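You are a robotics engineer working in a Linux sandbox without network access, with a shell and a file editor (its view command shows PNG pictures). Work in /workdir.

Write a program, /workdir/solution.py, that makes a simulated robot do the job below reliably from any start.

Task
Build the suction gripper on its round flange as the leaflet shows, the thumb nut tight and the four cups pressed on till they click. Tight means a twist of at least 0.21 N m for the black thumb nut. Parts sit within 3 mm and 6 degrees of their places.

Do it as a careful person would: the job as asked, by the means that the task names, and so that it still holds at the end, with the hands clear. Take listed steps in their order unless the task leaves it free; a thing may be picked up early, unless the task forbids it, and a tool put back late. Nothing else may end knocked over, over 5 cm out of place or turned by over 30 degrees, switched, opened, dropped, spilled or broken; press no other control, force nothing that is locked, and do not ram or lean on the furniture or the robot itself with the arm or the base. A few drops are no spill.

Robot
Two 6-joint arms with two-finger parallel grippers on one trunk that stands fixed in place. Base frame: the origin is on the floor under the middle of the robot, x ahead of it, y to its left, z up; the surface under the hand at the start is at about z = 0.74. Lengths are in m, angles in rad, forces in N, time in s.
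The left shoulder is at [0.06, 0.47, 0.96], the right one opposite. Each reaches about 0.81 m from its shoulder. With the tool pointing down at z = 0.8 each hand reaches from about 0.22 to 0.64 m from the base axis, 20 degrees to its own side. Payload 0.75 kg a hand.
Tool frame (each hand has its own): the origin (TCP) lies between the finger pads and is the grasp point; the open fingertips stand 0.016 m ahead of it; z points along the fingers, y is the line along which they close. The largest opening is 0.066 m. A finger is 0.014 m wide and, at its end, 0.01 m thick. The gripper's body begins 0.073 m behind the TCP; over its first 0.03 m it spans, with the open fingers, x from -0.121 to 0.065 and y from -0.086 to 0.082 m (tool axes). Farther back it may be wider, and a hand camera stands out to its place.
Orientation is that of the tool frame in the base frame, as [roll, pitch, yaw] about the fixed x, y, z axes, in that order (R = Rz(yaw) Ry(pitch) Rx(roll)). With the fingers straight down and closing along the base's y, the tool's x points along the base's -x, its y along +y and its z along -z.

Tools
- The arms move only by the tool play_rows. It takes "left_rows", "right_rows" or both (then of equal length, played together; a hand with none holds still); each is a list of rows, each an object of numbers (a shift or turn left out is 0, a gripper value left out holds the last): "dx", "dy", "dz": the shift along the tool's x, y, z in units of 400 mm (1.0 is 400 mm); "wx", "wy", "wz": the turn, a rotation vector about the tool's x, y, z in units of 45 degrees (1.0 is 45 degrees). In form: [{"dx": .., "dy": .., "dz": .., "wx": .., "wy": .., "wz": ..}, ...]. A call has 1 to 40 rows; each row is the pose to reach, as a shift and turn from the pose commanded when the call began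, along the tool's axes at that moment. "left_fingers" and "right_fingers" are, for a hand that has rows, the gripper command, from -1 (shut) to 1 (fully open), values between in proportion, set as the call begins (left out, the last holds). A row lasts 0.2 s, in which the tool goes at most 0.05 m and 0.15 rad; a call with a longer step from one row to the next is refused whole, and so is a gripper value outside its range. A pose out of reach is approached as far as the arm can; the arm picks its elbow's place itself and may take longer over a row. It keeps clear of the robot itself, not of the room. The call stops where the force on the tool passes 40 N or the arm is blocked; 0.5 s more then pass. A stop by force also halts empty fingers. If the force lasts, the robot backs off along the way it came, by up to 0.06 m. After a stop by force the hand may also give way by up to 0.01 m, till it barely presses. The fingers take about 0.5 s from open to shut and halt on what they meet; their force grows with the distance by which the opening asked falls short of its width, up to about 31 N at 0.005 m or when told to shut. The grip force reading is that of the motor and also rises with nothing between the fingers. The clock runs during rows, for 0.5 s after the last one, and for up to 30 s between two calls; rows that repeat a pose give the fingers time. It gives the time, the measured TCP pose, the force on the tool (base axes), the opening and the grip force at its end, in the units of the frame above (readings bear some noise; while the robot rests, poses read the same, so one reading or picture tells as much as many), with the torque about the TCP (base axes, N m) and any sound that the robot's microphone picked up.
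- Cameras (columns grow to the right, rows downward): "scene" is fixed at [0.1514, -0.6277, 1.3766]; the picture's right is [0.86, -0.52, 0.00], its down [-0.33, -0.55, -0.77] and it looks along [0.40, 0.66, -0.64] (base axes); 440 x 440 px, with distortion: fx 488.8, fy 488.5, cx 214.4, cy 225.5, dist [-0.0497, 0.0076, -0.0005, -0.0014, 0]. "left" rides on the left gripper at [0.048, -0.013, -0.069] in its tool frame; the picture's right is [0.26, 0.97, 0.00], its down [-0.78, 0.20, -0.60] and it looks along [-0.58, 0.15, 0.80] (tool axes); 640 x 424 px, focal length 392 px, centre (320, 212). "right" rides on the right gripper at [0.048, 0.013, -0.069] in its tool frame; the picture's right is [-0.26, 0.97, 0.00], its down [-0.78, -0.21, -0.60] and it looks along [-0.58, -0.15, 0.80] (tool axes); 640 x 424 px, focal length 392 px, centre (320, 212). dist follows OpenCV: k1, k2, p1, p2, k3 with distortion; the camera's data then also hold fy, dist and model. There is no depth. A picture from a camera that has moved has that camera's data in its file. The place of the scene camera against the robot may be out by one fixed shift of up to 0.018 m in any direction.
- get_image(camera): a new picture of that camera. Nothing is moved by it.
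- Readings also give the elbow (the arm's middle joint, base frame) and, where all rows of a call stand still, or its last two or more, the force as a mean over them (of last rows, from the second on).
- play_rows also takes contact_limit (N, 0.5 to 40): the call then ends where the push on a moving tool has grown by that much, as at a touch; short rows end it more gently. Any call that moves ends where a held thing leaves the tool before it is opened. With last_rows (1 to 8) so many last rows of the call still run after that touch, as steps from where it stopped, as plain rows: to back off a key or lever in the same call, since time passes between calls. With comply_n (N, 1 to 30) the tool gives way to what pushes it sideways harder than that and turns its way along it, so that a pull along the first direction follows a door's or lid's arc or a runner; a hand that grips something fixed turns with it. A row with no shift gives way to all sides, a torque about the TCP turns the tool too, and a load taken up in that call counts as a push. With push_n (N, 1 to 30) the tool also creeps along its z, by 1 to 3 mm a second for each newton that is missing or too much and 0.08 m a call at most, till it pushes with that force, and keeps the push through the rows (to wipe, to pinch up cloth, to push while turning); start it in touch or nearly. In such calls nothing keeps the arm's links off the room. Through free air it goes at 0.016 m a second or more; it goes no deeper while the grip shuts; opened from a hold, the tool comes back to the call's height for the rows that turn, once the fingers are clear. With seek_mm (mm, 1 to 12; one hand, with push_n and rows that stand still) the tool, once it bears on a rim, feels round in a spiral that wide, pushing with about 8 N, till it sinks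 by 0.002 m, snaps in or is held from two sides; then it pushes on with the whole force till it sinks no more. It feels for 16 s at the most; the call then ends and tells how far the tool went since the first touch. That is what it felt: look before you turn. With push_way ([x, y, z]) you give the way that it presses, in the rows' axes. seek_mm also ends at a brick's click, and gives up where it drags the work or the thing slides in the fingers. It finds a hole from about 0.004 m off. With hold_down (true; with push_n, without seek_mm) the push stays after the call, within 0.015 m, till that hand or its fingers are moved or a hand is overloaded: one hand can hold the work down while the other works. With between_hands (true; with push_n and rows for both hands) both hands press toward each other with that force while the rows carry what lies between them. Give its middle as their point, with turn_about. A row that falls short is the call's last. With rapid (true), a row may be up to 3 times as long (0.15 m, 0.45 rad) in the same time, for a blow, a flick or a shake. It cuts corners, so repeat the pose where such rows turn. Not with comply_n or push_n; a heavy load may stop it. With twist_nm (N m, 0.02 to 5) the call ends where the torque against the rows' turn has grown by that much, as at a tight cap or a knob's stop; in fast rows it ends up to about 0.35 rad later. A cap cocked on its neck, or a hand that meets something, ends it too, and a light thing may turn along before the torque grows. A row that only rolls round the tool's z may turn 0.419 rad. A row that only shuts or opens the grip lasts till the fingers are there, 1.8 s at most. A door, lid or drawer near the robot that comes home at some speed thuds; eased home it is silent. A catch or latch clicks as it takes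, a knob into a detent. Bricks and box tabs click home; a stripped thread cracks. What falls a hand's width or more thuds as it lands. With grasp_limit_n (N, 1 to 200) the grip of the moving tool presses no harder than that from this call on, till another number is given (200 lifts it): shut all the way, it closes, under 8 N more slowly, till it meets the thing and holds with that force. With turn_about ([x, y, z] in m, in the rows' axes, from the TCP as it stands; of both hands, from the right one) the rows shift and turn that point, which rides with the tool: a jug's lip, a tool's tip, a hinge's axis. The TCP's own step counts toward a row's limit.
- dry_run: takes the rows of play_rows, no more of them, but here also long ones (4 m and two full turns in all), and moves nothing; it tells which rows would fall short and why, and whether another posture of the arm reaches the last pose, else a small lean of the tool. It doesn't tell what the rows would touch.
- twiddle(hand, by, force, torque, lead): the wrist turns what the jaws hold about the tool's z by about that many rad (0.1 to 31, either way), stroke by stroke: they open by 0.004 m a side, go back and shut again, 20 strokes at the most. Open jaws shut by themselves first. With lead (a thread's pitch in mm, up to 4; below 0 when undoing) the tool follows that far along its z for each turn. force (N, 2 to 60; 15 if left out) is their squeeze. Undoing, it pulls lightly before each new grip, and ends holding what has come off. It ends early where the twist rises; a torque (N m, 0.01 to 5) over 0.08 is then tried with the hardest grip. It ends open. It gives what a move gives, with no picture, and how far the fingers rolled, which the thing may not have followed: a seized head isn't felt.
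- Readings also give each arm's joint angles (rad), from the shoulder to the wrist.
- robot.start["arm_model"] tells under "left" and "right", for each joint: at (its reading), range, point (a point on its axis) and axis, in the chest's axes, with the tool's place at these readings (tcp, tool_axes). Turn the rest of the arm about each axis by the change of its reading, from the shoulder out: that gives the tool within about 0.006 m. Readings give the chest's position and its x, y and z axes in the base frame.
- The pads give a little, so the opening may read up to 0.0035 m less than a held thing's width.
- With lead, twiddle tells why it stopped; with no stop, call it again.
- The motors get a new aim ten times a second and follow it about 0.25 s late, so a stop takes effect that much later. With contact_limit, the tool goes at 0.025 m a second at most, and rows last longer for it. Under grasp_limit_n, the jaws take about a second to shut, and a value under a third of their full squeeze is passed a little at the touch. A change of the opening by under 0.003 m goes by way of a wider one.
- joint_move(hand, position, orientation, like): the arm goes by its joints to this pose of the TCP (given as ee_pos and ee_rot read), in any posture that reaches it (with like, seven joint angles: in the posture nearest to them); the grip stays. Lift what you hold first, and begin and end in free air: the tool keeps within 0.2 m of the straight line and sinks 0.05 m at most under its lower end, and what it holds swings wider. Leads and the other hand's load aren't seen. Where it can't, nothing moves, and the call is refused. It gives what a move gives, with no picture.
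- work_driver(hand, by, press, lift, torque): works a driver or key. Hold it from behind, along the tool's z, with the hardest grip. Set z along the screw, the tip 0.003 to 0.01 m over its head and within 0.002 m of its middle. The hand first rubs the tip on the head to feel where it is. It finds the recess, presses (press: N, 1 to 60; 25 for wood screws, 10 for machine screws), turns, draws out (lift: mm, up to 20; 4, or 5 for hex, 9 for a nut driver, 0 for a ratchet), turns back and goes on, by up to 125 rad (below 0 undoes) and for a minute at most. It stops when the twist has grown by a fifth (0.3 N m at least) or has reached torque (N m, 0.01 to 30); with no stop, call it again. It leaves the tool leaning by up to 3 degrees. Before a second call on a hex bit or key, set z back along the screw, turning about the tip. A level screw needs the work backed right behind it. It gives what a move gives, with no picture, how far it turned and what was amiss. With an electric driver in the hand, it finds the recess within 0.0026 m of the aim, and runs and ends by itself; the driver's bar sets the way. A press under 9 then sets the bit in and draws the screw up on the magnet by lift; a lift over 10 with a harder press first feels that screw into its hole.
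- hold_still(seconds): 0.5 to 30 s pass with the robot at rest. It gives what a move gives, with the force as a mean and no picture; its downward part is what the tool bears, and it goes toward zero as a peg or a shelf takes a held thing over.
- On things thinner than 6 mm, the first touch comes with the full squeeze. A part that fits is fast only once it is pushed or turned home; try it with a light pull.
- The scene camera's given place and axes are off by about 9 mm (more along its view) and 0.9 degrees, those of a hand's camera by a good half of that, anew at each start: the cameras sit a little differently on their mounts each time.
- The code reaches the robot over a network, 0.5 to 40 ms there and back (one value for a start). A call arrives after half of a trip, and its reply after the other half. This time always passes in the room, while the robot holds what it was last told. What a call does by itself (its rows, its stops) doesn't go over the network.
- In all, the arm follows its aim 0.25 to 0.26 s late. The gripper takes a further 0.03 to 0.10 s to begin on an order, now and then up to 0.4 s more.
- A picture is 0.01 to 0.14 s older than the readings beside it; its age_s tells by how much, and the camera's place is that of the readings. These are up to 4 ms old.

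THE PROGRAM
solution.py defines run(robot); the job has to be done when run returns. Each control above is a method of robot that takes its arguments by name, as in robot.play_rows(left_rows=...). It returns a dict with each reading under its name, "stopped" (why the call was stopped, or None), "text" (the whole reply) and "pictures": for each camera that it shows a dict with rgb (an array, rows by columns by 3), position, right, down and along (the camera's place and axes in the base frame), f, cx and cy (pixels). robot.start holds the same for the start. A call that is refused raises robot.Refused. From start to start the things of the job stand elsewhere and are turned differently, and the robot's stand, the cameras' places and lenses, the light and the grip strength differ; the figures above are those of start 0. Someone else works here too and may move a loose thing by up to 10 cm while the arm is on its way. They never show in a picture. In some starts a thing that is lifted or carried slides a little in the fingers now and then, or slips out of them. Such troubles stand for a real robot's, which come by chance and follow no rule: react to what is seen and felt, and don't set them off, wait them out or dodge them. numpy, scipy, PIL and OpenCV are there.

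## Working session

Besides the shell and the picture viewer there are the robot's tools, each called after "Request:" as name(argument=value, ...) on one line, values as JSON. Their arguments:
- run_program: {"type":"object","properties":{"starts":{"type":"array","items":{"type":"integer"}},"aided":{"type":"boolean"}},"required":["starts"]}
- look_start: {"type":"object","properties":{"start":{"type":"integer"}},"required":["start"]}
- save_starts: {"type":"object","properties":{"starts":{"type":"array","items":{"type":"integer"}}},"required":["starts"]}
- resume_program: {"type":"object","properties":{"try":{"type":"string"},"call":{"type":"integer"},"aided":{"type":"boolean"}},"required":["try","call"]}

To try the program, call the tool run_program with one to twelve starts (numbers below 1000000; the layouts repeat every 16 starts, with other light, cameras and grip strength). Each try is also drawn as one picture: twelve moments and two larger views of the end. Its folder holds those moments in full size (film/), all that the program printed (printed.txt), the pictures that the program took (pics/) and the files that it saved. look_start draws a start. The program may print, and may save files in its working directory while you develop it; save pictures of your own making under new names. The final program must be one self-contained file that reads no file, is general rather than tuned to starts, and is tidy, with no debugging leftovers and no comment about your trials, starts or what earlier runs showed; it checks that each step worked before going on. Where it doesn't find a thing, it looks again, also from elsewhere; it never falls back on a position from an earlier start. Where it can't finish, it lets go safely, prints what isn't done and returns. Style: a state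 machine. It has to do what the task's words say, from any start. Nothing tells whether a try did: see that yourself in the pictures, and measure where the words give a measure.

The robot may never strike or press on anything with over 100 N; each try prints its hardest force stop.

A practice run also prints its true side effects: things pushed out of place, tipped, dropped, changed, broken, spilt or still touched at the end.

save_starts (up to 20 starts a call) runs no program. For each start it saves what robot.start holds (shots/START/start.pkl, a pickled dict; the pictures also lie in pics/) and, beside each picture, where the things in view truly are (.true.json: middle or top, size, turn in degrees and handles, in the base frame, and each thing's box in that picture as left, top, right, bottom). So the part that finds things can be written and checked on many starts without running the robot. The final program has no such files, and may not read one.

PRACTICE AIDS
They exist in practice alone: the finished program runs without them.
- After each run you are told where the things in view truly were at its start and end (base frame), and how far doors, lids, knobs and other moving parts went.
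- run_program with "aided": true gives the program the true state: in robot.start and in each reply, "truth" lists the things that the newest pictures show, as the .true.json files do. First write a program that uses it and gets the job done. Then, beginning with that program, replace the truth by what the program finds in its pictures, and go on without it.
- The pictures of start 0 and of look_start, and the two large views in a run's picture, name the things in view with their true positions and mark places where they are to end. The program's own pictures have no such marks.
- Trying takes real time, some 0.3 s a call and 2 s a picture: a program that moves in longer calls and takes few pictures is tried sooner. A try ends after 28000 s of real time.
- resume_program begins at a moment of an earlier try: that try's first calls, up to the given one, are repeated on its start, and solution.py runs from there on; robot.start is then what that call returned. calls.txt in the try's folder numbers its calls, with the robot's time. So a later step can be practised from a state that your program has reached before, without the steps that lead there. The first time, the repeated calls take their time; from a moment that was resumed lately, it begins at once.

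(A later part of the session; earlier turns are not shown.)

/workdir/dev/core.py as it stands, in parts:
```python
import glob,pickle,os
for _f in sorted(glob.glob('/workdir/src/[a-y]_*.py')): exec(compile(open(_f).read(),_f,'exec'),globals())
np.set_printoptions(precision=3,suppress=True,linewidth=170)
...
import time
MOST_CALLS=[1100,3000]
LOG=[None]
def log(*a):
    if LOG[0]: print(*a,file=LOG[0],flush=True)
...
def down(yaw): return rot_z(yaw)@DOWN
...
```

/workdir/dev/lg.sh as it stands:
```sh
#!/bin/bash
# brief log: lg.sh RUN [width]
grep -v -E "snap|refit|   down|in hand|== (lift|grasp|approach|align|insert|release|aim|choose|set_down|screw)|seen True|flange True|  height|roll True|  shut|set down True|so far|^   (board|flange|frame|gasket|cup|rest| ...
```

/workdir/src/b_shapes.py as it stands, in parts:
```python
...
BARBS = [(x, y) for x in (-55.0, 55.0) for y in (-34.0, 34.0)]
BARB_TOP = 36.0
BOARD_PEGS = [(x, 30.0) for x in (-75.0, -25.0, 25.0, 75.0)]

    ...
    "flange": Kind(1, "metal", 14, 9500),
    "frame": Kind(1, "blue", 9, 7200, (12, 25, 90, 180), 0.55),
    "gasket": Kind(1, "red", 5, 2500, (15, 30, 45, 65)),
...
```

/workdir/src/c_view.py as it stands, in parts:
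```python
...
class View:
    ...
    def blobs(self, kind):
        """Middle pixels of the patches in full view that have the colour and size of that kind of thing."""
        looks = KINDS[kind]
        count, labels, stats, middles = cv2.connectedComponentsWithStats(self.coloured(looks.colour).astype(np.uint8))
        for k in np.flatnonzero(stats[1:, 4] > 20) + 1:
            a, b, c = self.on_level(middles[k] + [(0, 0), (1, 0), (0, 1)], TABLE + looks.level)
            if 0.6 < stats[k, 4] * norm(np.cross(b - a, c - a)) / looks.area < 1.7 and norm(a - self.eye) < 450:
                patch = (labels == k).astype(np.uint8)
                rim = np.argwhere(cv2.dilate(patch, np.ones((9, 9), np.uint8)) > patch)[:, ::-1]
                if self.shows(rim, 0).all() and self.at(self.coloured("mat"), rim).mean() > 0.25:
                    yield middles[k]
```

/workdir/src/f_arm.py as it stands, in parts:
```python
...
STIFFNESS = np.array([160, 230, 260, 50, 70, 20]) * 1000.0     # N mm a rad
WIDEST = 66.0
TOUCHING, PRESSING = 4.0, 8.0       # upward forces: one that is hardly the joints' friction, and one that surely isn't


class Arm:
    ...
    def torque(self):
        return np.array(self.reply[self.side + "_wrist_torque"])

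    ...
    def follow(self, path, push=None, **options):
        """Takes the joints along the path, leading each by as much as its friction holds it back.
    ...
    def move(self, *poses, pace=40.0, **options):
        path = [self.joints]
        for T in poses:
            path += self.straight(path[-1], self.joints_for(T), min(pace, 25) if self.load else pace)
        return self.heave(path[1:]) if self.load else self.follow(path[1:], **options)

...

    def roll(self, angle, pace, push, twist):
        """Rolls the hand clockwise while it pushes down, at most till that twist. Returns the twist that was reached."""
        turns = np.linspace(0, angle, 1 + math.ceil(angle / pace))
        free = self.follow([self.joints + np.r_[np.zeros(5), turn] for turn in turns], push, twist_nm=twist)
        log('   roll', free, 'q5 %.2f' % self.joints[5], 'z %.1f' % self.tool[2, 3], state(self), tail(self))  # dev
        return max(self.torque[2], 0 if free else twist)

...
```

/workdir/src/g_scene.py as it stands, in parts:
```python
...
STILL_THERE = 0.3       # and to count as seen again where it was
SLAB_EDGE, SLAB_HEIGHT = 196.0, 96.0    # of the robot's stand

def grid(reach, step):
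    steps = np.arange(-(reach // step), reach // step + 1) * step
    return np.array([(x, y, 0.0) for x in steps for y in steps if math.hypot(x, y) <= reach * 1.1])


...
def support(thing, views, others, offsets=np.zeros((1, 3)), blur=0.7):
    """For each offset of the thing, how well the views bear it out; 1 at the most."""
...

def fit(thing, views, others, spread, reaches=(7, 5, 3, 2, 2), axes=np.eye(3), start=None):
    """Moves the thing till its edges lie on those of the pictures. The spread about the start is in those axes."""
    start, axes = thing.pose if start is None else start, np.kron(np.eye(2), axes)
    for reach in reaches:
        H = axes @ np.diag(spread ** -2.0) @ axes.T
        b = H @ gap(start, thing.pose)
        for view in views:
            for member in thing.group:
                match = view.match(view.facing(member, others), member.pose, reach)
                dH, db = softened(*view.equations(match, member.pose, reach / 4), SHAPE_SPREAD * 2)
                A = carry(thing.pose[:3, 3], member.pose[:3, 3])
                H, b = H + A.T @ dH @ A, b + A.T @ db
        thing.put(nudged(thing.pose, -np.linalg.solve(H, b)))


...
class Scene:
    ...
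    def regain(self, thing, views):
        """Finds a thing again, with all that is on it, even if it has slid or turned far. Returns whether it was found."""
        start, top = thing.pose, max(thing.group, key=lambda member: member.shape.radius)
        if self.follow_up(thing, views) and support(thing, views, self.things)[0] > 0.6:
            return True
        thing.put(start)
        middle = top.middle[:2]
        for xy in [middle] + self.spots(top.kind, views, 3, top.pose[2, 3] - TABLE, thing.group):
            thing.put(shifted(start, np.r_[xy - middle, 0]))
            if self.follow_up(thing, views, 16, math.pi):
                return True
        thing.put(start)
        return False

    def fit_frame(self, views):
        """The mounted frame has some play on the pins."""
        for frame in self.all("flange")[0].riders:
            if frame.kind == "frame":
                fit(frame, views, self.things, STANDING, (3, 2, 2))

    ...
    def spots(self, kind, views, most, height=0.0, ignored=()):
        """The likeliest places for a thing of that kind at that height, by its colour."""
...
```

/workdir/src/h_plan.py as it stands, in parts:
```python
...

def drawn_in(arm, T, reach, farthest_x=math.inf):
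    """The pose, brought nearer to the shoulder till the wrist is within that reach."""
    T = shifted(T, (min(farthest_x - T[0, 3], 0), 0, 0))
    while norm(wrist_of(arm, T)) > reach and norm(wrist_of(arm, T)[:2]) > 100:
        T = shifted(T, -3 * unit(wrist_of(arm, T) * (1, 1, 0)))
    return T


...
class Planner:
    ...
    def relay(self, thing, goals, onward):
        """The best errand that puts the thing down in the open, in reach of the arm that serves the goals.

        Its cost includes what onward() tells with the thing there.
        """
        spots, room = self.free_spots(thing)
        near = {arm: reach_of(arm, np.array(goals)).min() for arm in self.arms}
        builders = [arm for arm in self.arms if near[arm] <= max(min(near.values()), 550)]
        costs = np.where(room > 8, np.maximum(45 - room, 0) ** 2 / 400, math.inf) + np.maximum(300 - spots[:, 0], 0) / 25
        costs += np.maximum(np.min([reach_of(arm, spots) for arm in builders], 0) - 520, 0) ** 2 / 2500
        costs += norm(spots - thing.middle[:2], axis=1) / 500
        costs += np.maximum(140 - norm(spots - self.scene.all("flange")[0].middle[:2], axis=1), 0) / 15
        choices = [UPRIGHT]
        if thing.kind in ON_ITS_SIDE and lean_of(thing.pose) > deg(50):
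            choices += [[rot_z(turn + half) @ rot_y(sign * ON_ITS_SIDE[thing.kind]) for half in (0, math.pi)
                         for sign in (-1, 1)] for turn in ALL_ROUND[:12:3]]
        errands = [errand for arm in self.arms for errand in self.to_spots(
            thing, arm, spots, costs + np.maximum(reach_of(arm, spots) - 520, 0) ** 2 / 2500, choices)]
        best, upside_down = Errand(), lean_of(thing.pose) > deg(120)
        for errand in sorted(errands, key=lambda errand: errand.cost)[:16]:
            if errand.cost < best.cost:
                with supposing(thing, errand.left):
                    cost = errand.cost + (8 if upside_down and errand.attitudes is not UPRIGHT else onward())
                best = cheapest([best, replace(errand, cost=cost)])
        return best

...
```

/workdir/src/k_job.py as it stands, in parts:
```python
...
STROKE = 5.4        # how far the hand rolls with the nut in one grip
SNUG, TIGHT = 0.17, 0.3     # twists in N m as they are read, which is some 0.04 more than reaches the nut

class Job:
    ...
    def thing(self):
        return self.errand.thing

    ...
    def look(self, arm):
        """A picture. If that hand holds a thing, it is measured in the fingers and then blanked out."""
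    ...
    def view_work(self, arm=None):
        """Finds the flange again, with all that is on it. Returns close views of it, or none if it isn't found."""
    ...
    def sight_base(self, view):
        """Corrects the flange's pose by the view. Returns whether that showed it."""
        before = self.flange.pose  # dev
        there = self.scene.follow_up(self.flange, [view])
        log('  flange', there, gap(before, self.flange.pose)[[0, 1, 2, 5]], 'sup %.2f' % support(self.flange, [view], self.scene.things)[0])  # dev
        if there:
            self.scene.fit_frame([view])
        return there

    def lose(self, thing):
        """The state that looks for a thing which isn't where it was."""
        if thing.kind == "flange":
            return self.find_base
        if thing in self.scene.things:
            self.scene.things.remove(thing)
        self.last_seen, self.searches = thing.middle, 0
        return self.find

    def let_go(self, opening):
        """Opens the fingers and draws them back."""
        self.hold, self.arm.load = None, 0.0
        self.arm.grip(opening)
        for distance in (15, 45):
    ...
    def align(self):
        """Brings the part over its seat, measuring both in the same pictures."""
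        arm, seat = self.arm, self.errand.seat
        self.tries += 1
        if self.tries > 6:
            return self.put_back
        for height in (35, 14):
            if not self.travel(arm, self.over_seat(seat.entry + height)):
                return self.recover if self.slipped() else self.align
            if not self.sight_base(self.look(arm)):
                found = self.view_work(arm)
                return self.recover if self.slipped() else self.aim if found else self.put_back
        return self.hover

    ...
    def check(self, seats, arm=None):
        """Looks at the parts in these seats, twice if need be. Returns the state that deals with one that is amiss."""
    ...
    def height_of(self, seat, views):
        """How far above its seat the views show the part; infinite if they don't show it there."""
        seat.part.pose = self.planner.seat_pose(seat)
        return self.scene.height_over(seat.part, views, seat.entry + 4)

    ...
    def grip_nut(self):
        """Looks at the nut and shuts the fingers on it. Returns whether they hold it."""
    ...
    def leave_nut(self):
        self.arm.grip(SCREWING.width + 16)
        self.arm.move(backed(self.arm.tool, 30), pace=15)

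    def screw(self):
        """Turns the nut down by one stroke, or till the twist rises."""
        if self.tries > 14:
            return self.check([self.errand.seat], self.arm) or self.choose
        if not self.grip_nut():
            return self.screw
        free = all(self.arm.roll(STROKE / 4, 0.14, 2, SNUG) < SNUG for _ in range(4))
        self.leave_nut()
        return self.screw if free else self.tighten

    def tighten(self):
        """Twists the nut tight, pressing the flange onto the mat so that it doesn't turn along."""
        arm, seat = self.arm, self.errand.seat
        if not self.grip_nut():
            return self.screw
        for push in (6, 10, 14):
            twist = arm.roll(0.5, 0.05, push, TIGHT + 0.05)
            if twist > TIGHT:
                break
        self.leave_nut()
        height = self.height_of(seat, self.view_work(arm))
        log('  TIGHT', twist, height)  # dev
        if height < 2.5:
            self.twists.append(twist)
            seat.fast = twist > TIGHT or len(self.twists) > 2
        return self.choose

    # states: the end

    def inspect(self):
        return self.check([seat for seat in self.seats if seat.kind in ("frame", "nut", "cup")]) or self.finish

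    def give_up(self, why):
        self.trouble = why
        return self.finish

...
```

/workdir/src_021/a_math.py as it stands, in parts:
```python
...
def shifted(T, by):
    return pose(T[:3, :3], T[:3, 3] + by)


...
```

View /workdir/pics/a.png

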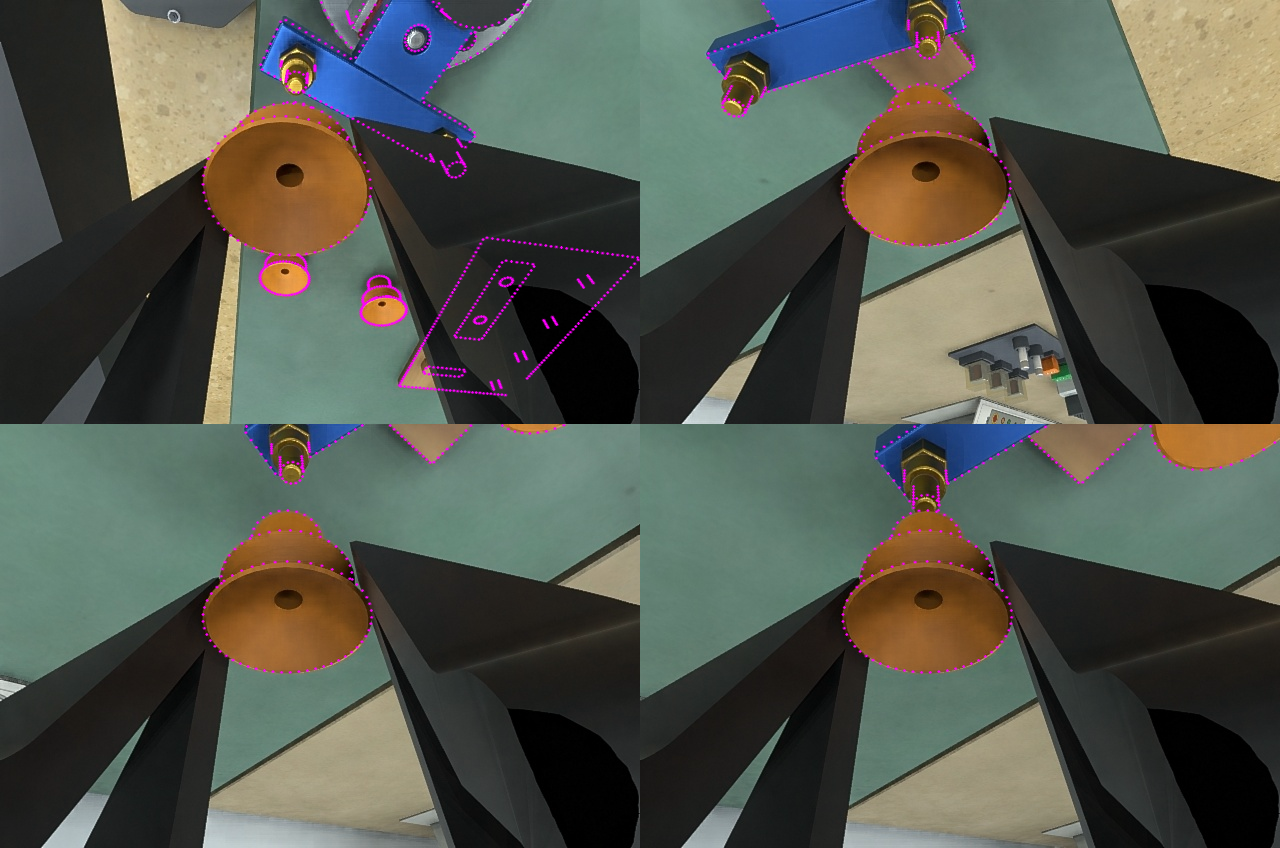

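```bash
cd /workdir; export OMP_NUM_THREADS=1 OPENBLAS_NUM_THREADS=1; cp -r src src_023; python3 - <<'E'
import re
def sub(f,a,b,n=1):
    s=open(f).read(); assert s.count(a)>=1,(f,a); assert n==0 or s.count(a)==n,(f,a,s.count(a)); open(f,'w').write(s.replace(a,b))
K='src/k_job.py'; F='src/f_arm.py'; G='src/g_scene.py'; B='src/b_shapes.py'
sub(B,'(12, 25, 90, 180), 0.55),','(12, 25, 90, 180), 0.55, 0.6),')
sub(F,'''    def roll(self, angle, pace, push, twist):
        """Rolls the hand clockwise while it pushes down, at most till that twist. Returns the twist that was reached."""
        turns = np.linspace(0, angle, 1 + math.ceil(angle / pace))
        free = self.follow([self.joints + np.r_[np.zeros(5), turn] for turn in turns], push, twist_nm=twist)
''','''    def roll(self, angle, pace, push):
        """Rolls the hand clockwise while it pushes down. Returns the twist that was reached."""
        turns = np.linspace(0, angle, 1 + math.ceil(angle / pace))
        free = self.follow([self.joints + np.r_[np.zeros(5), turn] for turn in turns], push, twist_nm=MOST_TWIST)
''')
sub(F,'return max(self.torque[2], 0 if free else twist)','return self.torque[2] if free else MOST_TWIST')
sub(F,'WIDEST = 66.0\n','WIDEST = 66.0\nMOST_TWIST = 0.42   # N m\n')
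sub(G,'''def fit(thing, views,''','''def shown(thing, view, others, offsets=np.zeros((1, 3))):
    """For each offset of the thing, how many of its edge points the view has in sight."""
    return sum(view.support(member, others, offsets, 0.7)[1] for member in thing.group)


def fit(thing, views,''')
sub(G,'SLAB_EDGE, SLAB_HEIGHT =','FEW = 25        # edge points, too few to tell by\nSLAB_EDGE, SLAB_HEIGHT =')
sub(K,'''        """Corrects the flange's pose by the view. Returns whether that showed it."""''','''        """Corrects the flange's pose by the view. Returns False if that shows it to be gone."""''')
sub(K,'''            self.scene.fit_frame([view])
        return there
''','''            self.scene.fit_frame([view])
        return there or shown(self.flange, view, self.scene.things)[0] < FEW

    def look_past(self):
        """A picture of the flange, with the held part moved aside for it if that is in the way."""
        arm, start, view = self.arm, self.arm.tool, self.look(self.arm)
        if shown(self.flange, view, self.scene.things)[0] < FEW:
            sides = grid(60, 20)
            sides = sides[sides[:, 0] <= 20]
            aside = sides[shown(self.flange, view, self.scene.things, -sides).argmax()] + 10 * UP
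            log('  aside', aside)  # dev
            arm.move(drawn_in(arm, shifted(start, aside), FARTHEST_WRIST))
            view = self.look(arm)
            arm.move(start)
        return view
''')
sub(K,'''            if not self.sight_base(self.look(arm)):
                found = self.view_work(arm)''','''            if not self.sight_base(self.look_past() if height == 35 else self.look(arm)):
                found = self.view_work(arm)''')
sub(K,'SNUG, TIGHT = 0.17, 0.3 ','SNUG, TIGHT = 0.13, 0.3 ')
s=open(K).read()
a=s.index('    def screw(self):'); b=s.index('    # states: the end')
s=s[:a]+'''    def screw(self):
        """Turns the nut down by one stroke, or till the twist rises while the wrist has room to tighten it."""
        if self.tries > 16:
            return self.check([self.errand.seat], self.arm) or self.choose
        if self.grip_nut():
            for quarters_left in (3, 2, 1, 0):
                if self.arm.roll(STROKE / 4, 0.14, 4) > SNUG and quarters_left:
                    return self.tighten
            self.leave_nut()
        return self.screw

    def tighten(self):
        """Twists the nut tight, pressing the flange ever harder onto the mat so that it doesn't turn along."""
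        arm, seat = self.arm, self.errand.seat
        for push in (8, 13, 17):
            twist = arm.roll(0.4, 0.05, push)
            if not SNUG < twist < TIGHT:
                break
        self.leave_nut()
        if twist < SNUG:
            return self.screw
        height = self.height_of(seat, self.view_work(arm))
        log('  TIGHT', twist, height)  # dev
        if height < 2.5:
            self.twists.append(twist)
            seat.fast = twist >= TIGHT or len(self.twists) > 2
        return self.choose

'''+s[b:]
open(K,'w').write(s)
E
sed -i 's/MOST_CALLS=\[1100,3000\]/MOST_CALLS=[1300,3600]/' dev/core.py
cat > dev/build.py <<'E'
import glob,re,ast,sys
src=''.join(open(f).read() for f in sorted(glob.glob('/workdir/src/[a-y]_*.py')))
src='\n'.join(l for l in src.split('\n') if not l.rstrip().endswith('# dev'))
src=re.sub(r'\n+(# -{20,})',r'\n\n\n\1',src)
src=re.sub(r'\n{4,}','\n\n\n',src)
tree=ast.parse(src)
for i,l in enumerate(src.split('\n')):
    if len(l)>120: print('long',i+1,len(l),l.strip()[:70])
names={}
for n in ast.walk(tree):
    if isinstance(n,(ast.FunctionDef,ast.ClassDef)): names[n.name]=n.lineno
for n in tree.body:
    if isinstance(n,ast.Assign):
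        for t in ast.walk(n.targets[0]):
            if isinstance(t,ast.Name): names[t.id]=n.lineno
for n in ast.walk(tree):
    if isinstance(n,ast.Attribute) and isinstance(n.ctx,ast.Store): names.setdefault(n.attr,n.lineno)
used=set()
for n in ast.walk(tree):
    if isinstance(n,ast.Name) and isinstance(n.ctx,ast.Load): used.add(n.id)
    if isinstance(n,ast.Attribute) and isinstance(n.ctx,ast.Load): used.add(n.attr)
print('unused:',[k for k in names if k not in used and not k.startswith('__')])
import builtins
defined=set(dir(builtins))|{n.id for n in ast.walk(tree) if isinstance(n,ast.Name) and isinstance(n.ctx,ast.Store)}|{n.name for n in ast.walk(tree) if isinstance(n,(ast.FunctionDef,ast.ClassDef))}|{a.arg for n in ast.walk(tree) if isinstance(n,ast.arguments) for a in n.args+n.kwonlyargs+[x for x in (n.vararg,n.kwarg) if x]}|{(a.asname or a.name) for n in ast.walk(tree) if isinstance(n,(ast.Import,ast.ImportFrom)) for a in n.names}|{n.name for n in ast.walk(tree) if isinstance(n,ast.ExceptHandler)}
print('undefined:',{n.id for n in ast.walk(tree) if isinstance(n,ast.Name)}-defined)
for f in ast.walk(tree):
    if isinstance(f,ast.FunctionDef):
        st={n.id for n in ast.walk(f) if isinstance(n,ast.Name) and isinstance(n.ctx,ast.Store)}|{a.arg for a in f.args.args}
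        ld={n.id for n in ast.walk(f) if isinstance(n,ast.Name) and isinstance(n.ctx,ast.Load)}
        if st-ld-{'_','self'}: print('unused local',f.name,st-ld-{'_','self'})
open(sys.argv[1] if len(sys.argv)>1 else '/workdir/final.py','w').write(src); print(len(src.split('\n')),'lines')
E
python3 dev/build.py; cp dev/wrap.py solution.py
```

```text
long 1135 123 """Finds a thing again, with all that is on it, even if it has slid or
long 1530 121 costs = np.where(room > 8, np.maximum(45 - room, 0) ** 2 / 400, math.i
unused: ['BARB_TOP']
undefined: set()
unused local blobs {'count'}
2207 lines
```

```bash
cd /workdir; python3 - <<'E'
def sub(f,a,b,n=1):
    s=open(f).read(); assert s.count(a)==n,(f,a,s.count(a)); open(f,'w').write(s.replace(a,b))
sub('src/b_shapes.py','BARB_TOP = 36.0\n','')
sub('src/g_scene.py','"""Finds a thing again, with all that is on it, even if it has slid or turned far. Returns whether it was found."""','"""Finds a thing again with all that is on it, even if it has slid or turned far. Returns whether it did."""')
sub('src/h_plan.py','''math.inf) + np.maximum(300 - spots[:, 0], 0) / 25
''','''math.inf)
        costs += np.maximum(300 - spots[:, 0], 0) / 25
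''')
sub('src/c_view.py','count, labels, stats, middles = cv2.conn','_, labels, stats, middles = cv2.conn')
E
python3 dev/build.py
```

```text
unused: []
undefined: set()
2207 lines
```

Request:
run_program(starts=[54,55,57,60,61,62,63,64])

```text
start 54: the program ran to its end; ended at 2116 s after 1257 calls; force stops 0; side effects: none; picture: runs/024_start54/film.png
truly, at the start (base frame, m): gripper flange middle [0.541, 0.206, 0.777], turned 13.0 degrees; dowel pin middle [0.39, 0.094, 0.755], turned -127.0 degrees; dowel pin middle [0.419, 0.003, 0.755], turned 134.0 degrees; red gasket middle [0.297, 0.267, 0.742], turned 6.0 degrees; blue cup frame middle [0.554, 0.009, 0.758], turned -31.0 degrees; thick washer middle [0.553, -0.172, 0.742], turned 5.0 degrees; black thumb nut middle [0.305, -0.158, 0.747], turned 154.0 degrees; orange suction cup middle [0.428, -0.165, 0.762], turned 93.0 degrees; orange suction cup middle [0.293, -0.255, 0.754], turned -33.0 degrees; orange suction cup middle [0.376, -0.031, 0.754], turned 60.0 degrees; orange suction cup middle [0.404, -0.048, 0.76], turned 4.0 degrees; wooden rest block middle [0.325, 0.2, 0.747], turned -90.0 degrees; wooden parts board middle [0.426, -0.193, 0.749], turned -85.0 degrees
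truly, at the end (base frame, m): gripper flange middle [0.313, 0.016, 0.777], turned -170.0 degrees; dowel pin middle [0.287, 0.011, 0.783], turned 23.0 degrees; red gasket middle [0.314, 0.016, 0.784], turned 10.0 degrees; blue cup frame middle [0.314, 0.017, 0.804], turned -170.0 degrees; thick washer middle [0.313, 0.015, 0.8], turned -50.0 degrees; black thumb nut middle [0.313, 0.016, 0.809], turned -47.0 degrees; orange suction cup middle [0.266, -0.027, 0.826], turned -60.0 degrees; orange suction cup middle [0.254, 0.04, 0.826], turned 121.0 degrees; orange suction cup middle [0.374, -0.007, 0.826], turned 9.0 degrees; orange suction cup middle [0.362, 0.06, 0.826], turned -112.0 degrees; red mushroom head middle [0.345, 0.56, 0.754], turned -90.0 degrees; new element middle [0.395, -0.59, 0.767], turned -90.0 degrees; wooden rest block middle [0.325, 0.2, 0.747], turned -90.0 degrees; white fuse middle [0.47, 0.573, 0.765], turned -90.0 degrees; orange lamp lens middle [0.31, 0.63, 0.751], turned -90.0 degrees; grey fuse cap middle [0.38, 0.63, 0.754], turned -90.0 degrees
The suction gripper is built.

start 55: the program ran to its end; ended at 1181 s after 677 calls; force stops 0; side effects: none; picture: runs/024_start55/film.png
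truly, at the start (base frame, m): gripper flange middle [0.435, 0.165, 0.777], turned -120.0 degrees; dowel pin middle [0.414, 0.071, 0.755], turned 80.0 degrees; dowel pin middle [0.508, -0.124, 0.763], turned -15.0 degrees; blue cup frame middle [0.519, 0.355, 0.758], turned -149.0 degrees; thick washer middle [0.386, -0.153, 0.742], turned 45.0 degrees; black thumb nut middle [0.32, 0.089, 0.747], turned 102.0 degrees; orange suction cup middle [0.63, -0.106, 0.754], turned 20.0 degrees; orange suction cup middle [0.309, 0.01, 0.754], turned 72.0 degrees; orange suction cup middle [0.326, -0.106, 0.754], turned -36.0 degrees; orange suction cup middle [0.577, 0.196, 0.754], turned 129.0 degrees; wooden parts board middle [0.451, -0.078, 0.749], turned -83.0 degrees; wooden rest block middle [0.375, 0.3, 0.747], turned -90.0 degrees; red mushroom head middle [0.395, 0.66, 0.754], turned -90.0 degrees; white fuse middle [0.52, 0.673, 0.765], turned -90.0 degrees
truly, at the end (base frame, m): gripper flange middle [0.435, 0.168, 0.777], turned -173.0 degrees; dowel pin middle [0.461, 0.171, 0.783], turned -47.0 degrees; dowel pin middle [0.408, 0.164, 0.783], turned 85.0 degrees; red gasket middle [0.434, 0.168, 0.784], turned -173.0 degrees; blue cup frame middle [0.434, 0.167, 0.804], turned 7.0 degrees; thick washer middle [0.434, 0.167, 0.8], turned 54.0 degrees; black thumb nut middle [0.435, 0.168, 0.809], turned 6.0 degrees; orange suction cup middle [0.493, 0.14, 0.826], turned 112.0 degrees; orange suction cup middle [0.384, 0.127, 0.826], turned -2.0 degrees; orange suction cup middle [0.484, 0.208, 0.826], turned 57.0 degrees; orange suction cup middle [0.375, 0.194, 0.826], turned 176.0 degrees; wooden rest block middle [0.375, 0.3, 0.747], turned -90.0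 degrees; new element middle [0.445, -0.49, 0.767], turned -90.0 degrees; clogged element middle [0.485, -0.64, 0.799], turned -90.0 degrees; red mushroom head middle [0.395, 0.66, 0.754], turned -90.0 degrees; wooden parts board middle [0.451, -0.078, 0.749], turned -83.0 degrees
The suction gripper is built.

start 57: the program ran to its end; ended at 1327 s after 786 calls; force stops 0; side effects: none; picture: runs/024_start57/film.png
truly, at the start (base frame, m): gripper flange middle [0.389, -0.047, 0.777], turned -91.0 degrees; dowel pin middle [0.526, -0.408, 0.755], turned 162.0 degrees; dowel pin middle [0.326, 0.048, 0.755], turned -141.0 degrees; red gasket middle [0.397, 0.056, 0.742], turned -160.0 degrees; blue cup frame middle [0.533, 0.03, 0.758], turned -165.0 degrees; thick washer middle [0.279, -0.183, 0.742], turned -116.0 degrees; black thumb nut middle [0.286, -0.102, 0.747], turned 81.0 degrees; orange suction cup middle [0.297, -0.011, 0.754], turned -141.0 degrees; orange suction cup middle [0.575, -0.155, 0.754], turned 12.0 degrees; orange suction cup middle [0.317, -0.316, 0.754], turned -43.0 degrees; orange suction cup middle [0.586, -0.245, 0.754], turned 120.0 degrees; wooden parts board middle [0.435, -0.275, 0.749], turned -90.0 degrees; wooden rest block middle [0.325, 0.1, 0.747], turned -90.0 degrees
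truly, at the end (base frame, m): gripper flange middle [0.449, 0.175, 0.777], turned -149.0 degrees; dowel pin middle [0.426, 0.161, 0.783], turned 164.0 degrees; red gasket middle [0.449, 0.174, 0.784], turned 31.0 degrees; blue cup frame middle [0.449, 0.174, 0.804], turned 31.0 degrees; black thumb nut middle [0.449, 0.175, 0.809], turned -11.0 degrees; orange suction cup middle [0.384, 0.175, 0.826], turned 162.0 degrees; orange suction cup middle [0.514, 0.173, 0.826], turned 95.0 degrees; orange suction cup middle [0.479, 0.231, 0.826], turned 138.0 degrees; orange suction cup middle [0.419, 0.116, 0.826], turned 30.0 degrees; wooden parts board middle [0.435, -0.275, 0.749], turned -90.0 degrees; clear relay middle [0.545, 0.485, 0.766], turned -90.0 degrees; dark parts rack middle [0.505, 0.535, 0.75], turned -90.0 degrees; wooden rest block middle [0.325, 0.1, 0.747], turned -90.0 degrees
The suction gripper is built.

start 60: the program ran to its end; ended at 1052 s after 604 calls; force stops 0; side effects: none; picture: runs/024_start60/film.png
truly, at the start (base frame, m): gripper flange middle [0.534, 0.337, 0.777], turned 159.0 degrees; dowel pin middle [0.325, -0.157, 0.755], turned -13.0 degrees; dowel pin middle [0.461, -0.058, 0.763], turned -41.0 degrees; red gasket middle [0.415, 0.157, 0.742], turned 38.0 degrees; blue cup frame middle [0.569, 0.182, 0.758], turned 80.0 degrees; thick washer middle [0.307, -0.009, 0.742], turned -151.0 degrees; black thumb nut middle [0.496, 0.052, 0.747], turned -100.0 degrees; orange suction cup middle [0.351, 0.068, 0.754], turned -96.0 degrees; orange suction cup middle [0.437, 0.042, 0.754], turned -35.0 degrees; orange suction cup middle [0.582, 0.023, 0.754], turned -101.0 degrees; orange suction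 cup middle [0.414, -0.04, 0.762], turned 67.0 degrees; wooden parts board middle [0.462, -0.12, 0.749], turned -95.0 degrees; wooden rest block middle [0.375, 0.25, 0.747], turned -90.0 degrees; red mushroom head middle [0.395, 0.61, 0.754], turned -90.0 degrees
truly, at the end (base frame, m): gripper flange middle [0.538, 0.342, 0.777], turned 98.0 degrees; dowel pin middle [0.541, 0.315, 0.783], turned -86.0 degrees; dowel pin middle [0.534, 0.369, 0.783], turned -13.0 degrees; red gasket middle [0.538, 0.341, 0.784], turned 97.0 degrees; blue cup frame middle [0.537, 0.342, 0.804], turned 98.0 degrees; black thumb nut middle [0.538, 0.342, 0.809], turned -122.0 degrees; orange suction cup middle [0.512, 0.282, 0.826], turned -79.0 degrees; orange suction cup middle [0.563, 0.401, 0.826], turned 82.0 degrees; orange suction cup middle [0.579, 0.292, 0.826], turned -39.0 degrees; orange suction cup middle [0.496, 0.391, 0.826], turned 13.0 degrees; wooden rest block middle [0.375, 0.25, 0.747], turned -90.0 degrees; new element middle [0.445, -0.54, 0.767], turned -90.0 degrees; red mushroom head middle [0.395, 0.61, 0.754], turned -90.0 degrees; orange lamp lens middle [0.36, 0.68, 0.751], turned -90.0 degrees; white fuse middle [0.52, 0.623, 0.765], turned -90.0 degrees; clogged element middle [0.485, -0.69, 0.799], turned -90.0 degrees
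The suction gripper is built.

start 61: the program ran to its end; ended at 1389 s after 821 calls; force stops 0; side effects: none; picture: runs/024_start61/film.png
truly, at the start (base frame, m): gripper flange middle [0.455, -0.01, 0.777], turned -90.0 degrees; dowel pin middle [0.362, -0.074, 0.755], turned -78.0 degrees; dowel pin middle [0.579, -0.095, 0.755], turned -23.0 degrees; red gasket middle [0.347, 0.014, 0.742], turned -15.0 degrees; blue cup frame middle [0.489, 0.165, 0.758], turned 84.0 degrees; thick washer middle [0.49, -0.09, 0.742], turned -93.0 degrees; black thumb nut middle [0.309, -0.287, 0.747], turned -99.0 degrees; orange suction cup middle [0.559, -0.027, 0.754], turned -152.0 degrees; orange suction cup middle [0.457, -0.306, 0.762], turned -41.0 degrees; orange suction cup middle [0.572, -0.332, 0.754], turned -98.0 degrees; orange suction cup middle [0.596, -0.244, 0.754], turned -129.0 degrees; wooden parts board middle [0.447, -0.243, 0.749], turned -104.0 degrees; wooden rest block middle [0.375, 0.15, 0.747], turned -90.0 degrees; new element middle [0.445, -0.64, 0.767], turned -90.0 degrees
truly, at the end (base frame, m): gripper flange middle [0.376, 0.24, 0.777], turned -170.0 degrees; dowel pin middle [0.35, 0.235, 0.783], turned -175.0 degrees; dowel pin middle [0.403, 0.245, 0.783], turned 114.0 degrees; red gasket middle [0.376, 0.24, 0.784], turned -169.0 degrees; blue cup frame middle [0.377, 0.24, 0.804], turned 10.0 degrees; black thumb nut middle [0.376, 0.24, 0.809], turned 172.0 degrees; orange suction cup middle [0.425, 0.283, 0.826], turned 180.0 degrees; orange suction cup middle [0.329, 0.196, 0.826], turned -174.0 degrees; orange suction cup middle [0.317, 0.263, 0.826], turned -128.0 degrees; orange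 suction cup middle [0.437, 0.216, 0.826], turned -21.0 degrees; red mushroom head middle [0.395, 0.51, 0.754], turned -90.0 degrees; orange lamp lens middle [0.36, 0.58, 0.751], turned -90.0 degrees; grey fuse cap middle [0.43, 0.58, 0.754], turned -90.0 degrees; wooden parts board middle [0.448, -0.243, 0.749], turned -104.0 degrees; white fuse middle [0.52, 0.523, 0.765], turned -90.0 degrees; white fuse middle [0.52, 0.563, 0.765], turned -90.0 degrees
The suction gripper is built.

start 62: the program ran to its end; ended at 2375 s after 1180 calls; force stops 1, the hardest at 44 N; side effects: none; picture: runs/024_start62/film.png
truly, at the start (base frame, m): gripper flange middle [0.402, 0.155, 0.777], turned -12.0 degrees; dowel pin middle [0.496, 0.157, 0.755], turned -103.0 degrees; dowel pin middle [0.519, 0.106, 0.755], turned -121.0 degrees; red gasket middle [0.285, 0.134, 0.742], turned -55.0 degrees; blue cup frame middle [0.442, 0.313, 0.758], turned -15.0 degrees; thick washer middle [0.292, 0.025, 0.742], turned -159.0 degrees; black thumb nut middle [0.293, -0.143, 0.747], turned -124.0 degrees; orange suction cup middle [0.305, 0.23, 0.754], turned 77.0 degrees; orange suction cup middle [0.355, -0.06, 0.753], turned 34.0 degrees; orange suction cup middle [0.498, -0.261, 0.754], turned 136.0 degrees; orange suction cup middle [0.527, 0.066, 0.754], turned 6.0 degrees; wooden rest block middle [0.325, 0.3, 0.747], turned -90.0 degrees; wooden parts board middle [0.431, -0.08, 0.749], turned -93.0 degrees; gripper leaflet middle [0.692, 0.143, 0.873], turned -99.0 degrees
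truly, at the end (base frame, m): gripper flange middle [0.385, 0.161, 0.777], turned -51.0 degrees; red gasket middle [0.385, 0.16, 0.784], turned 129.0 degrees; blue cup frame middle [0.385, 0.16, 0.804], turned -51.0 degrees; black thumb nut middle [0.385, 0.161, 0.809], turned -103.0 degrees; orange suction cup middle [0.314, 0.164, 0.752], turned 56.0 degrees; orange suction cup middle [0.393, 0.096, 0.826], turned -137.0 degrees; orange suction cup middle [0.376, 0.224, 0.826], turned -170.0 degrees; orange suction cup middle [0.446, 0.139, 0.826], turned -68.0 degrees; new element middle [0.395, -0.49, 0.767], turned -90.0 degrees; wooden rest block middle [0.325, 0.3, 0.747], turned -90.0 degrees; clogged element middle [0.435, -0.64, 0.799], turned -90.0 degrees; red mushroom head middle [0.345, 0.66, 0.754], turned -90.0 degrees; white fuse middle [0.47, 0.673, 0.765], turned -90.0 degrees; white fuse middle [0.47, 0.713, 0.765], turned -90.0 degrees; wooden parts board middle [0.431, -0.081, 0.749], turned -93.0 degrees
Not done: cup (a part is nowhere to be seen).

start 63: the program ran to its end; ended at 295 s after 98 calls; force stops 0; side effects: none; picture: runs/024_start63/film.png
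truly, at the start (base frame, m): gripper flange middle [0.552, 0.065, 0.777], turned -172.0 degrees; dowel pin middle [0.269, 0.136, 0.755], turned -31.0 degrees; dowel pin middle [0.42, 0.112, 0.755], turned -50.0 degrees; red gasket middle [0.297, -0.019, 0.742], turned -140.0 degrees; blue cup frame middle [0.563, 0.327, 0.758], turned 166.0 degrees; thick washer middle [0.347, -0.187, 0.742], turned 158.0 degrees; black thumb nut middle [0.463, 0.191, 0.747], turned -109.0 degrees; orange suction cup middle [0.369, -0.249, 0.754], turned 161.0 degrees; orange suction cup middle [0.566, -0.096, 0.754], turned -100.0 degrees; orange suction cup middle [0.36, 0.058, 0.754], turned 77.0 degrees; orange suction cup middle [0.482, -0.297, 0.754], turned -180.0 degrees; wooden parts board middle [0.435, -0.125, 0.749], turned -90.0 degrees; wooden rest block middle [0.325, 0.25, 0.747], turned -90.0 degrees
truly, at the end (base frame, m): gripper flange middle [0.552, 0.065, 0.777], turned -172.0 degrees; dowel pin middle [0.269, 0.136, 0.755], turned -31.0 degrees; dowel pin middle [0.42, 0.112, 0.755], turned -50.0 degrees; red gasket middle [0.297, -0.019, 0.742], turned -140.0 degrees; blue cup frame middle [0.563, 0.327, 0.758], turned 166.0 degrees; thick washer middle [0.347, -0.187, 0.742], turned 158.0 degrees; black thumb nut middle [0.463, 0.191, 0.747], turned -109.0 degrees; orange suction cup middle [0.369, -0.249, 0.754], turned 161.0 degrees; orange suction cup middle [0.566, -0.096, 0.754], turned -100.0 degrees; orange suction cup middle [0.36, 0.058, 0.754], turned 77.0 degrees; orange suction cup middle [0.482, -0.297, 0.754], turned -180.0 degrees; new element middle [0.395, -0.54, 0.767], turned -90.0 degrees; wooden rest block middle [0.325, 0.25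, 0.747], turned -90.0 degrees; red mushroom head middle [0.345, 0.61, 0.754], turned -90.0 degrees; white fuse middle [0.47, 0.623, 0.765], turned -90.0 degrees; orange lamp lens middle [0.31, 0.68, 0.751], turned -90.0 degrees
Not done: pin, pin, gasket, frame, washer, nut, cup, cup, cup, cup (a part is nowhere to be seen).

start 64: the program ran to its end; ended at 1197 s after 732 calls; force stops 0; side effects: none; picture: runs/024_start64/film.png
truly, at the start (base frame, m): gripper flange middle [0.464, 0.042, 0.777], turned -102.0 degrees; dowel pin middle [0.417, -0.292, 0.755], turned -21.0 degrees; dowel pin middle [0.367, 0.148, 0.755], turned -88.0 degrees; red gasket middle [0.277, -0.048, 0.742], turned 83.0 degrees; blue cup frame middle [0.497, 0.248, 0.758], turned 140.0 degrees; thick washer middle [0.314, -0.261, 0.742], turned 4.0 degrees; black thumb nut middle [0.361, 0.089, 0.747], turned 141.0 degrees; orange suction cup middle [0.292, -0.131, 0.754], turned 72.0 degrees; orange suction cup middle [0.632, -0.185, 0.754], turned 180.0 degrees; orange suction cup middle [0.314, -0.192, 0.754], turned -63.0 degrees; orange suction cup middle [0.364, -0.026, 0.754], turned -50.0 degrees; wooden rest block middle [0.325, 0.2, 0.747], turned -90.0 degrees; wooden parts board middle [0.435, -0.175, 0.749], turned -90.0 degrees; red mushroom head middle [0.345, 0.56, 0.754], turned -90.0 degrees; white fuse middle [0.47, 0.573, 0.765], turned -90.0 degrees
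truly, at the end (base frame, m): gripper flange middle [0.454, 0.124, 0.777], turned -82.0 degrees; dowel pin middle [0.458, 0.098, 0.783], turned -159.0 degrees; dowel pin middle [0.451, 0.151, 0.783], turned 152.0 degrees; red gasket middle [0.455, 0.124, 0.784], turned 98.0 degrees; blue cup frame middle [0.454, 0.124, 0.804], turned 98.0 degrees; black thumb nut middle [0.454, 0.124, 0.809], turned 126.0 degrees; orange suction cup middle [0.413, 0.174, 0.826], turned -172.0 degrees; orange suction cup middle [0.495, 0.074, 0.826], turned -60.0 degrees; orange suction cup middle [0.427, 0.065, 0.826], turned -145.0 degrees; orange suction cup middle [0.48, 0.183, 0.826], turned -87.0 degrees; red mushroom head middle [0.345, 0.56, 0.754], turned -90.0 degrees; new element middle [0.395, -0.59, 0.767], turned -90.0 degrees; wooden rest block middle [0.325, 0.2, 0.747], turned -90.0 degrees; wooden parts board middle [0.435, -0.175, 0.749], turned -90.0 degrees; dark parts rack middle [0.505, 0.635, 0.75], turned -90.0 degrees
The suction gripper is built.
```

```bash
cd /workdir; head -40 runs/024_start63/log.txt | grep -v snap | cut -c1-150; echo; dev/lg.sh 024_start62 150 | grep -v -E "step 0|heave" | awk '/errand . cup/{f=1} f' | head -150
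```

```text
== survey 0 t 0
   board [ 451.6 -133.5  748.6] lean 0
   frame [565.4 330.5 757.7] lean 0
   gasket [315.9 -24.8 742.2] lean 0
   cup [ 382.9 -256.4  753.7] lean 0
   cup [ 494.6 -306.4  753.7] lean 0
   cup [ 583.  -107.2  753.8] lean 0
== find 31 t 71
   found cup [379.9  51.7 753.7] lean 0 False
   found washer [ 361.9 -193.5  742.1] lean 0 False
   found pin [441.7 105.1 755. ] lean 0 False
== find 66 t 193

 errand l cup (302,228) cost 0.1 take 0.1 lean 0 open 16 slant 0 -> seat
 seen False [0. 0. 0.] sup 0.00
== find 417 t 745
 found cup [314. 163. 753.1] lean 69 False
 errand l cup (525,63) cost 4.5 take 3.4 lean 22 open 16 slant 22 -> seat
== hover 440 t 790
 step 1 [ 1.5 -0.6 10.3] F [-1.2 2.4 6.3] w29.9 
 step 2 [ 1.2 -0.5 10.2] F [-1.3 2.4 7.1] w29.9 
 step 3 [-0.4 -0.3 10.3] F [-1.4 0.8 5.3] w29.9 
 step 4 [-1.1 0.1 7.1] F [ 1.3 -1.9 1.4] w29.9 
 step 1 [ 0.6 -0.1 -0.3] F [-1.8 3.3 10.4] w29.9 
 step 2 [ 1.2 -0.2 -0.5] F [ 0. -0.4 15. ] w29.9 
 step 3 [ 0.8 -0.1 -0.5] F [-0.8 -0.9 18.1] w29.9 
 step 4 [ 0.3 -0. -0.7] F [ 0.9 -0.6 23.5] w29.9 
== draw_out 460 t 828
== hover 466 t 834
 step 1 [2.5 0.9 9.8] F [-0.2 0.6 7.5] w29.9 
 step 2 [2.6 0.6 9.8] F [-2.4 3. 6.2] w29.9 
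 step 3 [2.4 0.8 9.8] F [-0.3 -0.6 6.9] w29.9 
 step 4 [1.2 0.8 9.8] F [-2.8 3.1 2.2] w29.9 
 step 1 [ 0.8 -2. 7. ] F [-1.4 -0.3 3.1] w29.9 
 step 1 [ 1.2 0.2 -0.9] F [ 0. -0.1 11.2] w29.9 
 step 2 [ 0.7 0.3 -0.9] F [-1.8 0.9 16.3] w29.9 
 step 3 [ 0.3 0.2 -0.9] F [-1.9 3.6 18.1] w29.9 
 step 4 [ 0.7 0.2 -1.1] F [ 2.3 -1.5 23. ] w29.9 
== draw_out 491 t 878
== hover 497 t 883
 step 1 [ 2.4 -0.1 9.6] F [-2.8 1.2 3.6] w29.9 
 step 1 [ 1.8 -0.6 9.7] F [-0.3 0.3 5.3] w29.9 
 step 2 [ 1.3 -1.4 8.7] F [-2.1 2.4 3.6] w29.9 
 step 1 [-0.5 0.1 3.1] F [ 0.5 -0.1 1.1] w29.9 
 step 1 [ 0.3 0.8 -1.1] F [-1.5 1.1 12.2] w29.9 
 step 1 [ 1.1 0.6 -0.8] F [-0.2 1.2 11.6] w29.9 
 step 2 [ 0.7 0.5 -0.8] F [-0.4 0.6 15.6] w29.9 
 step 3 [ 0.7 0.6 -0.9] F [ 1.6 -1.2 17.2] w29.9 
 step 4 [ 0.6 0.9 -1.4] F [ 1.1 -0.4 22.8] w29.9 
== draw_out 521 t 927
== hover 527 t 933
 step 1 [1.8 0.9 9.7] F [-1.1 0.8 3.3] w29.9 
 step 1 [ 2.3 -0.5 9.6] F [-1.8 2.7 5.7] w29.9 
 step 2 [ 2.2 -0.7 9.5] F [-1.5 2.1 5.9] w29.9 
 step 3 [ 1.3 -0.7 9.5] F [-2.1 0.7 5.3] w29.9 
 step 4 [-0. -0.4 6.4] F [-1.9 1. 1.2] w29.9 
 step 1 [ 0.8 0.1 -1. ] F [-3.7 4.8 10.2] w29.9 
 step 1 [ 0.9 0.2 -1.1] F [-2.4 2.6 11. ] w29.9 
 step 2 [ 0.9 0.2 -1.2] F [-1.8 1. 15.4] w29.9 
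 step 3 [ 1.5 0.3 -1.4] F [ 0.5 -0.7 17.6] w29.9 
 step 4 [ 0.6 0.2 -1.3] F [ 0.4 0.1 24.4] w29.9 
== draw_out 551 t 978
== hover 557 t 984
 step 1 [ 1. -0.3 9.6] F [-1.3 1.1 5.1] w29.9 
 step 2 [ 0.9 -0.4 9.5] F [0.2 0.8 6.9] w29.9 
 step 3 [ 1.4 -0.5 9.4] F [-0.9 -0.3 5.7] w29.9 
 step 4 [-0. -1.4 6.9] F [-1.3 0.8 1.3] w29.9 
 step 1 [ 0.1 -0. -1.3] F [-1.2 3.6 13.2] w29.9 
 step 2 [ 0.7 -0.1 -1.5] F [-1.8 1.3 14.6] w29.9 
 step 3 [ 0.7 -0.1 -1.6] F [-0.1 0.2 17.9] w29.9 
 step 4 [ 0.1 -0.1 -1.6] F [ 0.2 0.9 24.2] w29.9 
== draw_out 576 t 1021
== hover 582 t 1026
 step 1 [1.5 0.7 9.4] F [-1.1 1.8 8.3] w29.9 
 step 2 [1.3 0.3 9.4] F [-1.4 1.8 7. ] w29.9 
 step 3 [1.7 0.1 9.3] F [-1.9 0.2 6.7] w29.9 
 step 4 [1.6 0.4 9.1] F [-0.6 0.2 3.8] w29.9 
 step 1 [ 1.3 -0.8 6.4] F [-0.7 -0.6 1.9] w29.9 
 step 1 [ 0.8 -0.1 -1.3] F [-0.7 0.3 12.4] w29.9 
 step 2 [ 0.5 -0. -1.4] F [-0.2 -1. 17.1] w29.9 
 step 3 [ 0.2 -0.1 -1.4] F [ 0.4 -0.5 18.6] w29.9 
 step 4 [ 0.1 -0. -1.5] F [ 1.7 -2.2 22.8] w29.9 
== draw_out 603 t 1067
== put_back 605 t 1070
 errand l cup (528,65) cost 2.7 take 1.7 lean 22 open 16 slant 22 -> seat
== hover 635 t 1118
 work [ 0.02 0.17 -0.25 0.00] sup 0.78
 CHECK [('cup', np.float64(-0.2))]
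 errand l cup (352,-62) cost 5.7 take 2.8 lean 34 open 16 slant 37 -> seat
== hover 674 t 1176
 step 1 [0.6 0.2 8.3] F [-0.5 0.3 6.7] w30.5 
 step 2 [ 0.4 -1.3 5.5] F [-0.3 0. 1.1] w30.5 
 step 1 [ 0.7 0.4 -2.4] F [-0.9 0.3 13.5] w30.5 
 step 2 [ 0.6 0.6 -2.4] F [-2.4 1.6 16. ] w30.5 
 step 3 [ 1.4 -0.4 -2.8] F [ 0. -1.2 19.4] w30.4 
 step 4 [ 1.7 -0.7 -3.1] F [ 0.2 -1. 23.3] w30.4 
== draw_out 691 t 1206
== hover 697 t 1211
 step 1 [ 1. -0.7 7.3] F [0.3 0.3 3.5] w30.4 
 step 1 [-1.8 -1.6 -2.1] F [0.6 0.8 5.3] w30.4 
 step 1 [-0.1 -0.5 -2.4] F [-1.7 3.2 14.3] w30.5 
 step 2 [ 0.6 -0.9 -2.5] F [-0.4 -0.4 14.5] w30.5 
 step 3 [ 0.6 -1. -2.5] F [-0.3 0.1 20.1] w30.4 
 step 4 [ 2. -1.8 -3.3] F [ 0.8 -0.8 21.8] w30.4 
== draw_out 715 t 1242
== hover 721 t 1248
 step 1 [ 0.9 -0.2 -2.5] F [-1.7 2.5 13.1] w30.4 
 step 2 [ 1. -0.2 -2.6] F [-0.2 0.4 16.1] w30.4 
 step 3 [ 0.9 -0.3 -2.7] F [ 0.5 0. 18.4] w30.4 
 step 4 [ 2.5 -1.6 -3.5] F [ 1.1 -2.9 24.1] w30.3 
== draw_out 741 t 1277
== hover 747 t 1282
 step 1 [ 1.2 -0.3 7.3] F [-0.2 0.5 4.2] w30.2 
 step 2 [-2.6 -2.8 -2.5] F [ 0.9 -0.6 5.6] w30.2 
 step 1 [ 0.2 -1. -2.5] F [-2.8 3.1 11.8] w30.2 
 step 2 [ 0.7 -1.1 -2.8] F [-1. 1.1 14.5] w30.2 
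 step 3 [ 1. -1.4 -3.1] F [ 0.5 -0.4 18.2] w30.2 
 step 4 [ 0.8 -1.6 -3.2] F [ 1.3 -1.5 22. ] w30.2 
== draw_out 765 t 1314
== hover 771 t 1319
 step 1 [-0.4 -1.8 -2.6] F [0.4 1.4 4.5] w30.2 
 step 1 [ 2.4 -1.5 -3.2] F [-0.6 1.3 10.2] w30.2 
 step 2 [ 1.6 -1. -3. ] F [-1.2 2.3 14.4] w30.2 
 step 3 [ 1.6 -1.2 -3.1] F [-0.8 2.8 17. ] w30.2 
 step 4 [ 1.7 -1.9 -3.2] F [ 0.5 0.8 20.9] w30.2 
== draw_out 790 t 1349
== hover 796 t 1355
 step 1 [ 2.7 -1.2 6.3] F [-1. -0.3 1.8] w30.2 
 step 1 [ 0.7 0.7 -2.8] F [-0.5 2.1 13.2] w30.2 
 step 2 [ 0.8 0.5 -2.9] F [-0.6 0.9 14.3] w30.2 
 step 3 [ 1.2 0.1 -3.2] F [ 0.3 1. 18.6] w30.2 
 step 4 [ 1.4 -0.5 -3.4] F [ 0.7 -0.4 22.3] w30.1 
== draw_out 816 t 1386
== put_back 818 t 1389
== find 831 t 1408
 found cup [353.8 -65.3 753.1] lean 70 False
 errand l cup (353,-65) cost 5.4 take 2.5 lean 32 open 16 slant 37 -> seat
== hover 855 t 1465
 work [-0.16 -0.44 -0.07 0.00] sup 0.79
 CHECK [('cup', np.float64(-0.1))]
 errand r cup (494,-264) cost 2.2 take 0.0 lean 0 open 16 slant 0 -> (([305., 0.]), 0)
 errand l cup (304,4) cost 0.2 take 0.2 lean 0 open 16 slant 0 -> seat
== hover 927 t 1580
 step 1 [0.3 1. 5.1] F [-1.6 1.4 1.2] w30.1 
 work [-0.26 -1.31 -0.18 -0.01] sup 0.80
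 CHECK [('cup', np.float64(-0.4))]
 errand l cup (313,162) cost 20.3 take 3.8 lean 0 open 0 slant 0 -> shove (([298., 153.]), 0)
== shove 957 t 1652
== find 962 t 1660
 found cup [312. 162.8 752.8] lean 70 True
 errand l cup (311,162) cost 17.3 take 3.6 lean 0 open 0 slant 0 -> shove (([298., 149.]), 0)
== shove 973 t 1710
== find 979 t 1717
 found cup [312.1 162.6 753. ] lean 70 True
 errand l cup (312,162) cost 17.0 take 3.6 lean 0 open 0 slant 0 -> shove (([298., 149.]), 0)
== shove 990 t 1768
== find 994 t 1774
 found cup [311.9 163. 753. ] lean 70 True
 errand l cup (311,162) cost 17.4 take 4.0 lean 0 open 0 slant 0 -> shove (([305., 145.]), 0)
== shove 1004 t 1821
== find 1008 t 1828
 found cup [312. 162.7 753.1] lean 70 True
 errand l cup (311,162) cost 17.3 take 4.0 lean 0 open 0 slant 0 -> shove (([305., 145.]), 0)
```

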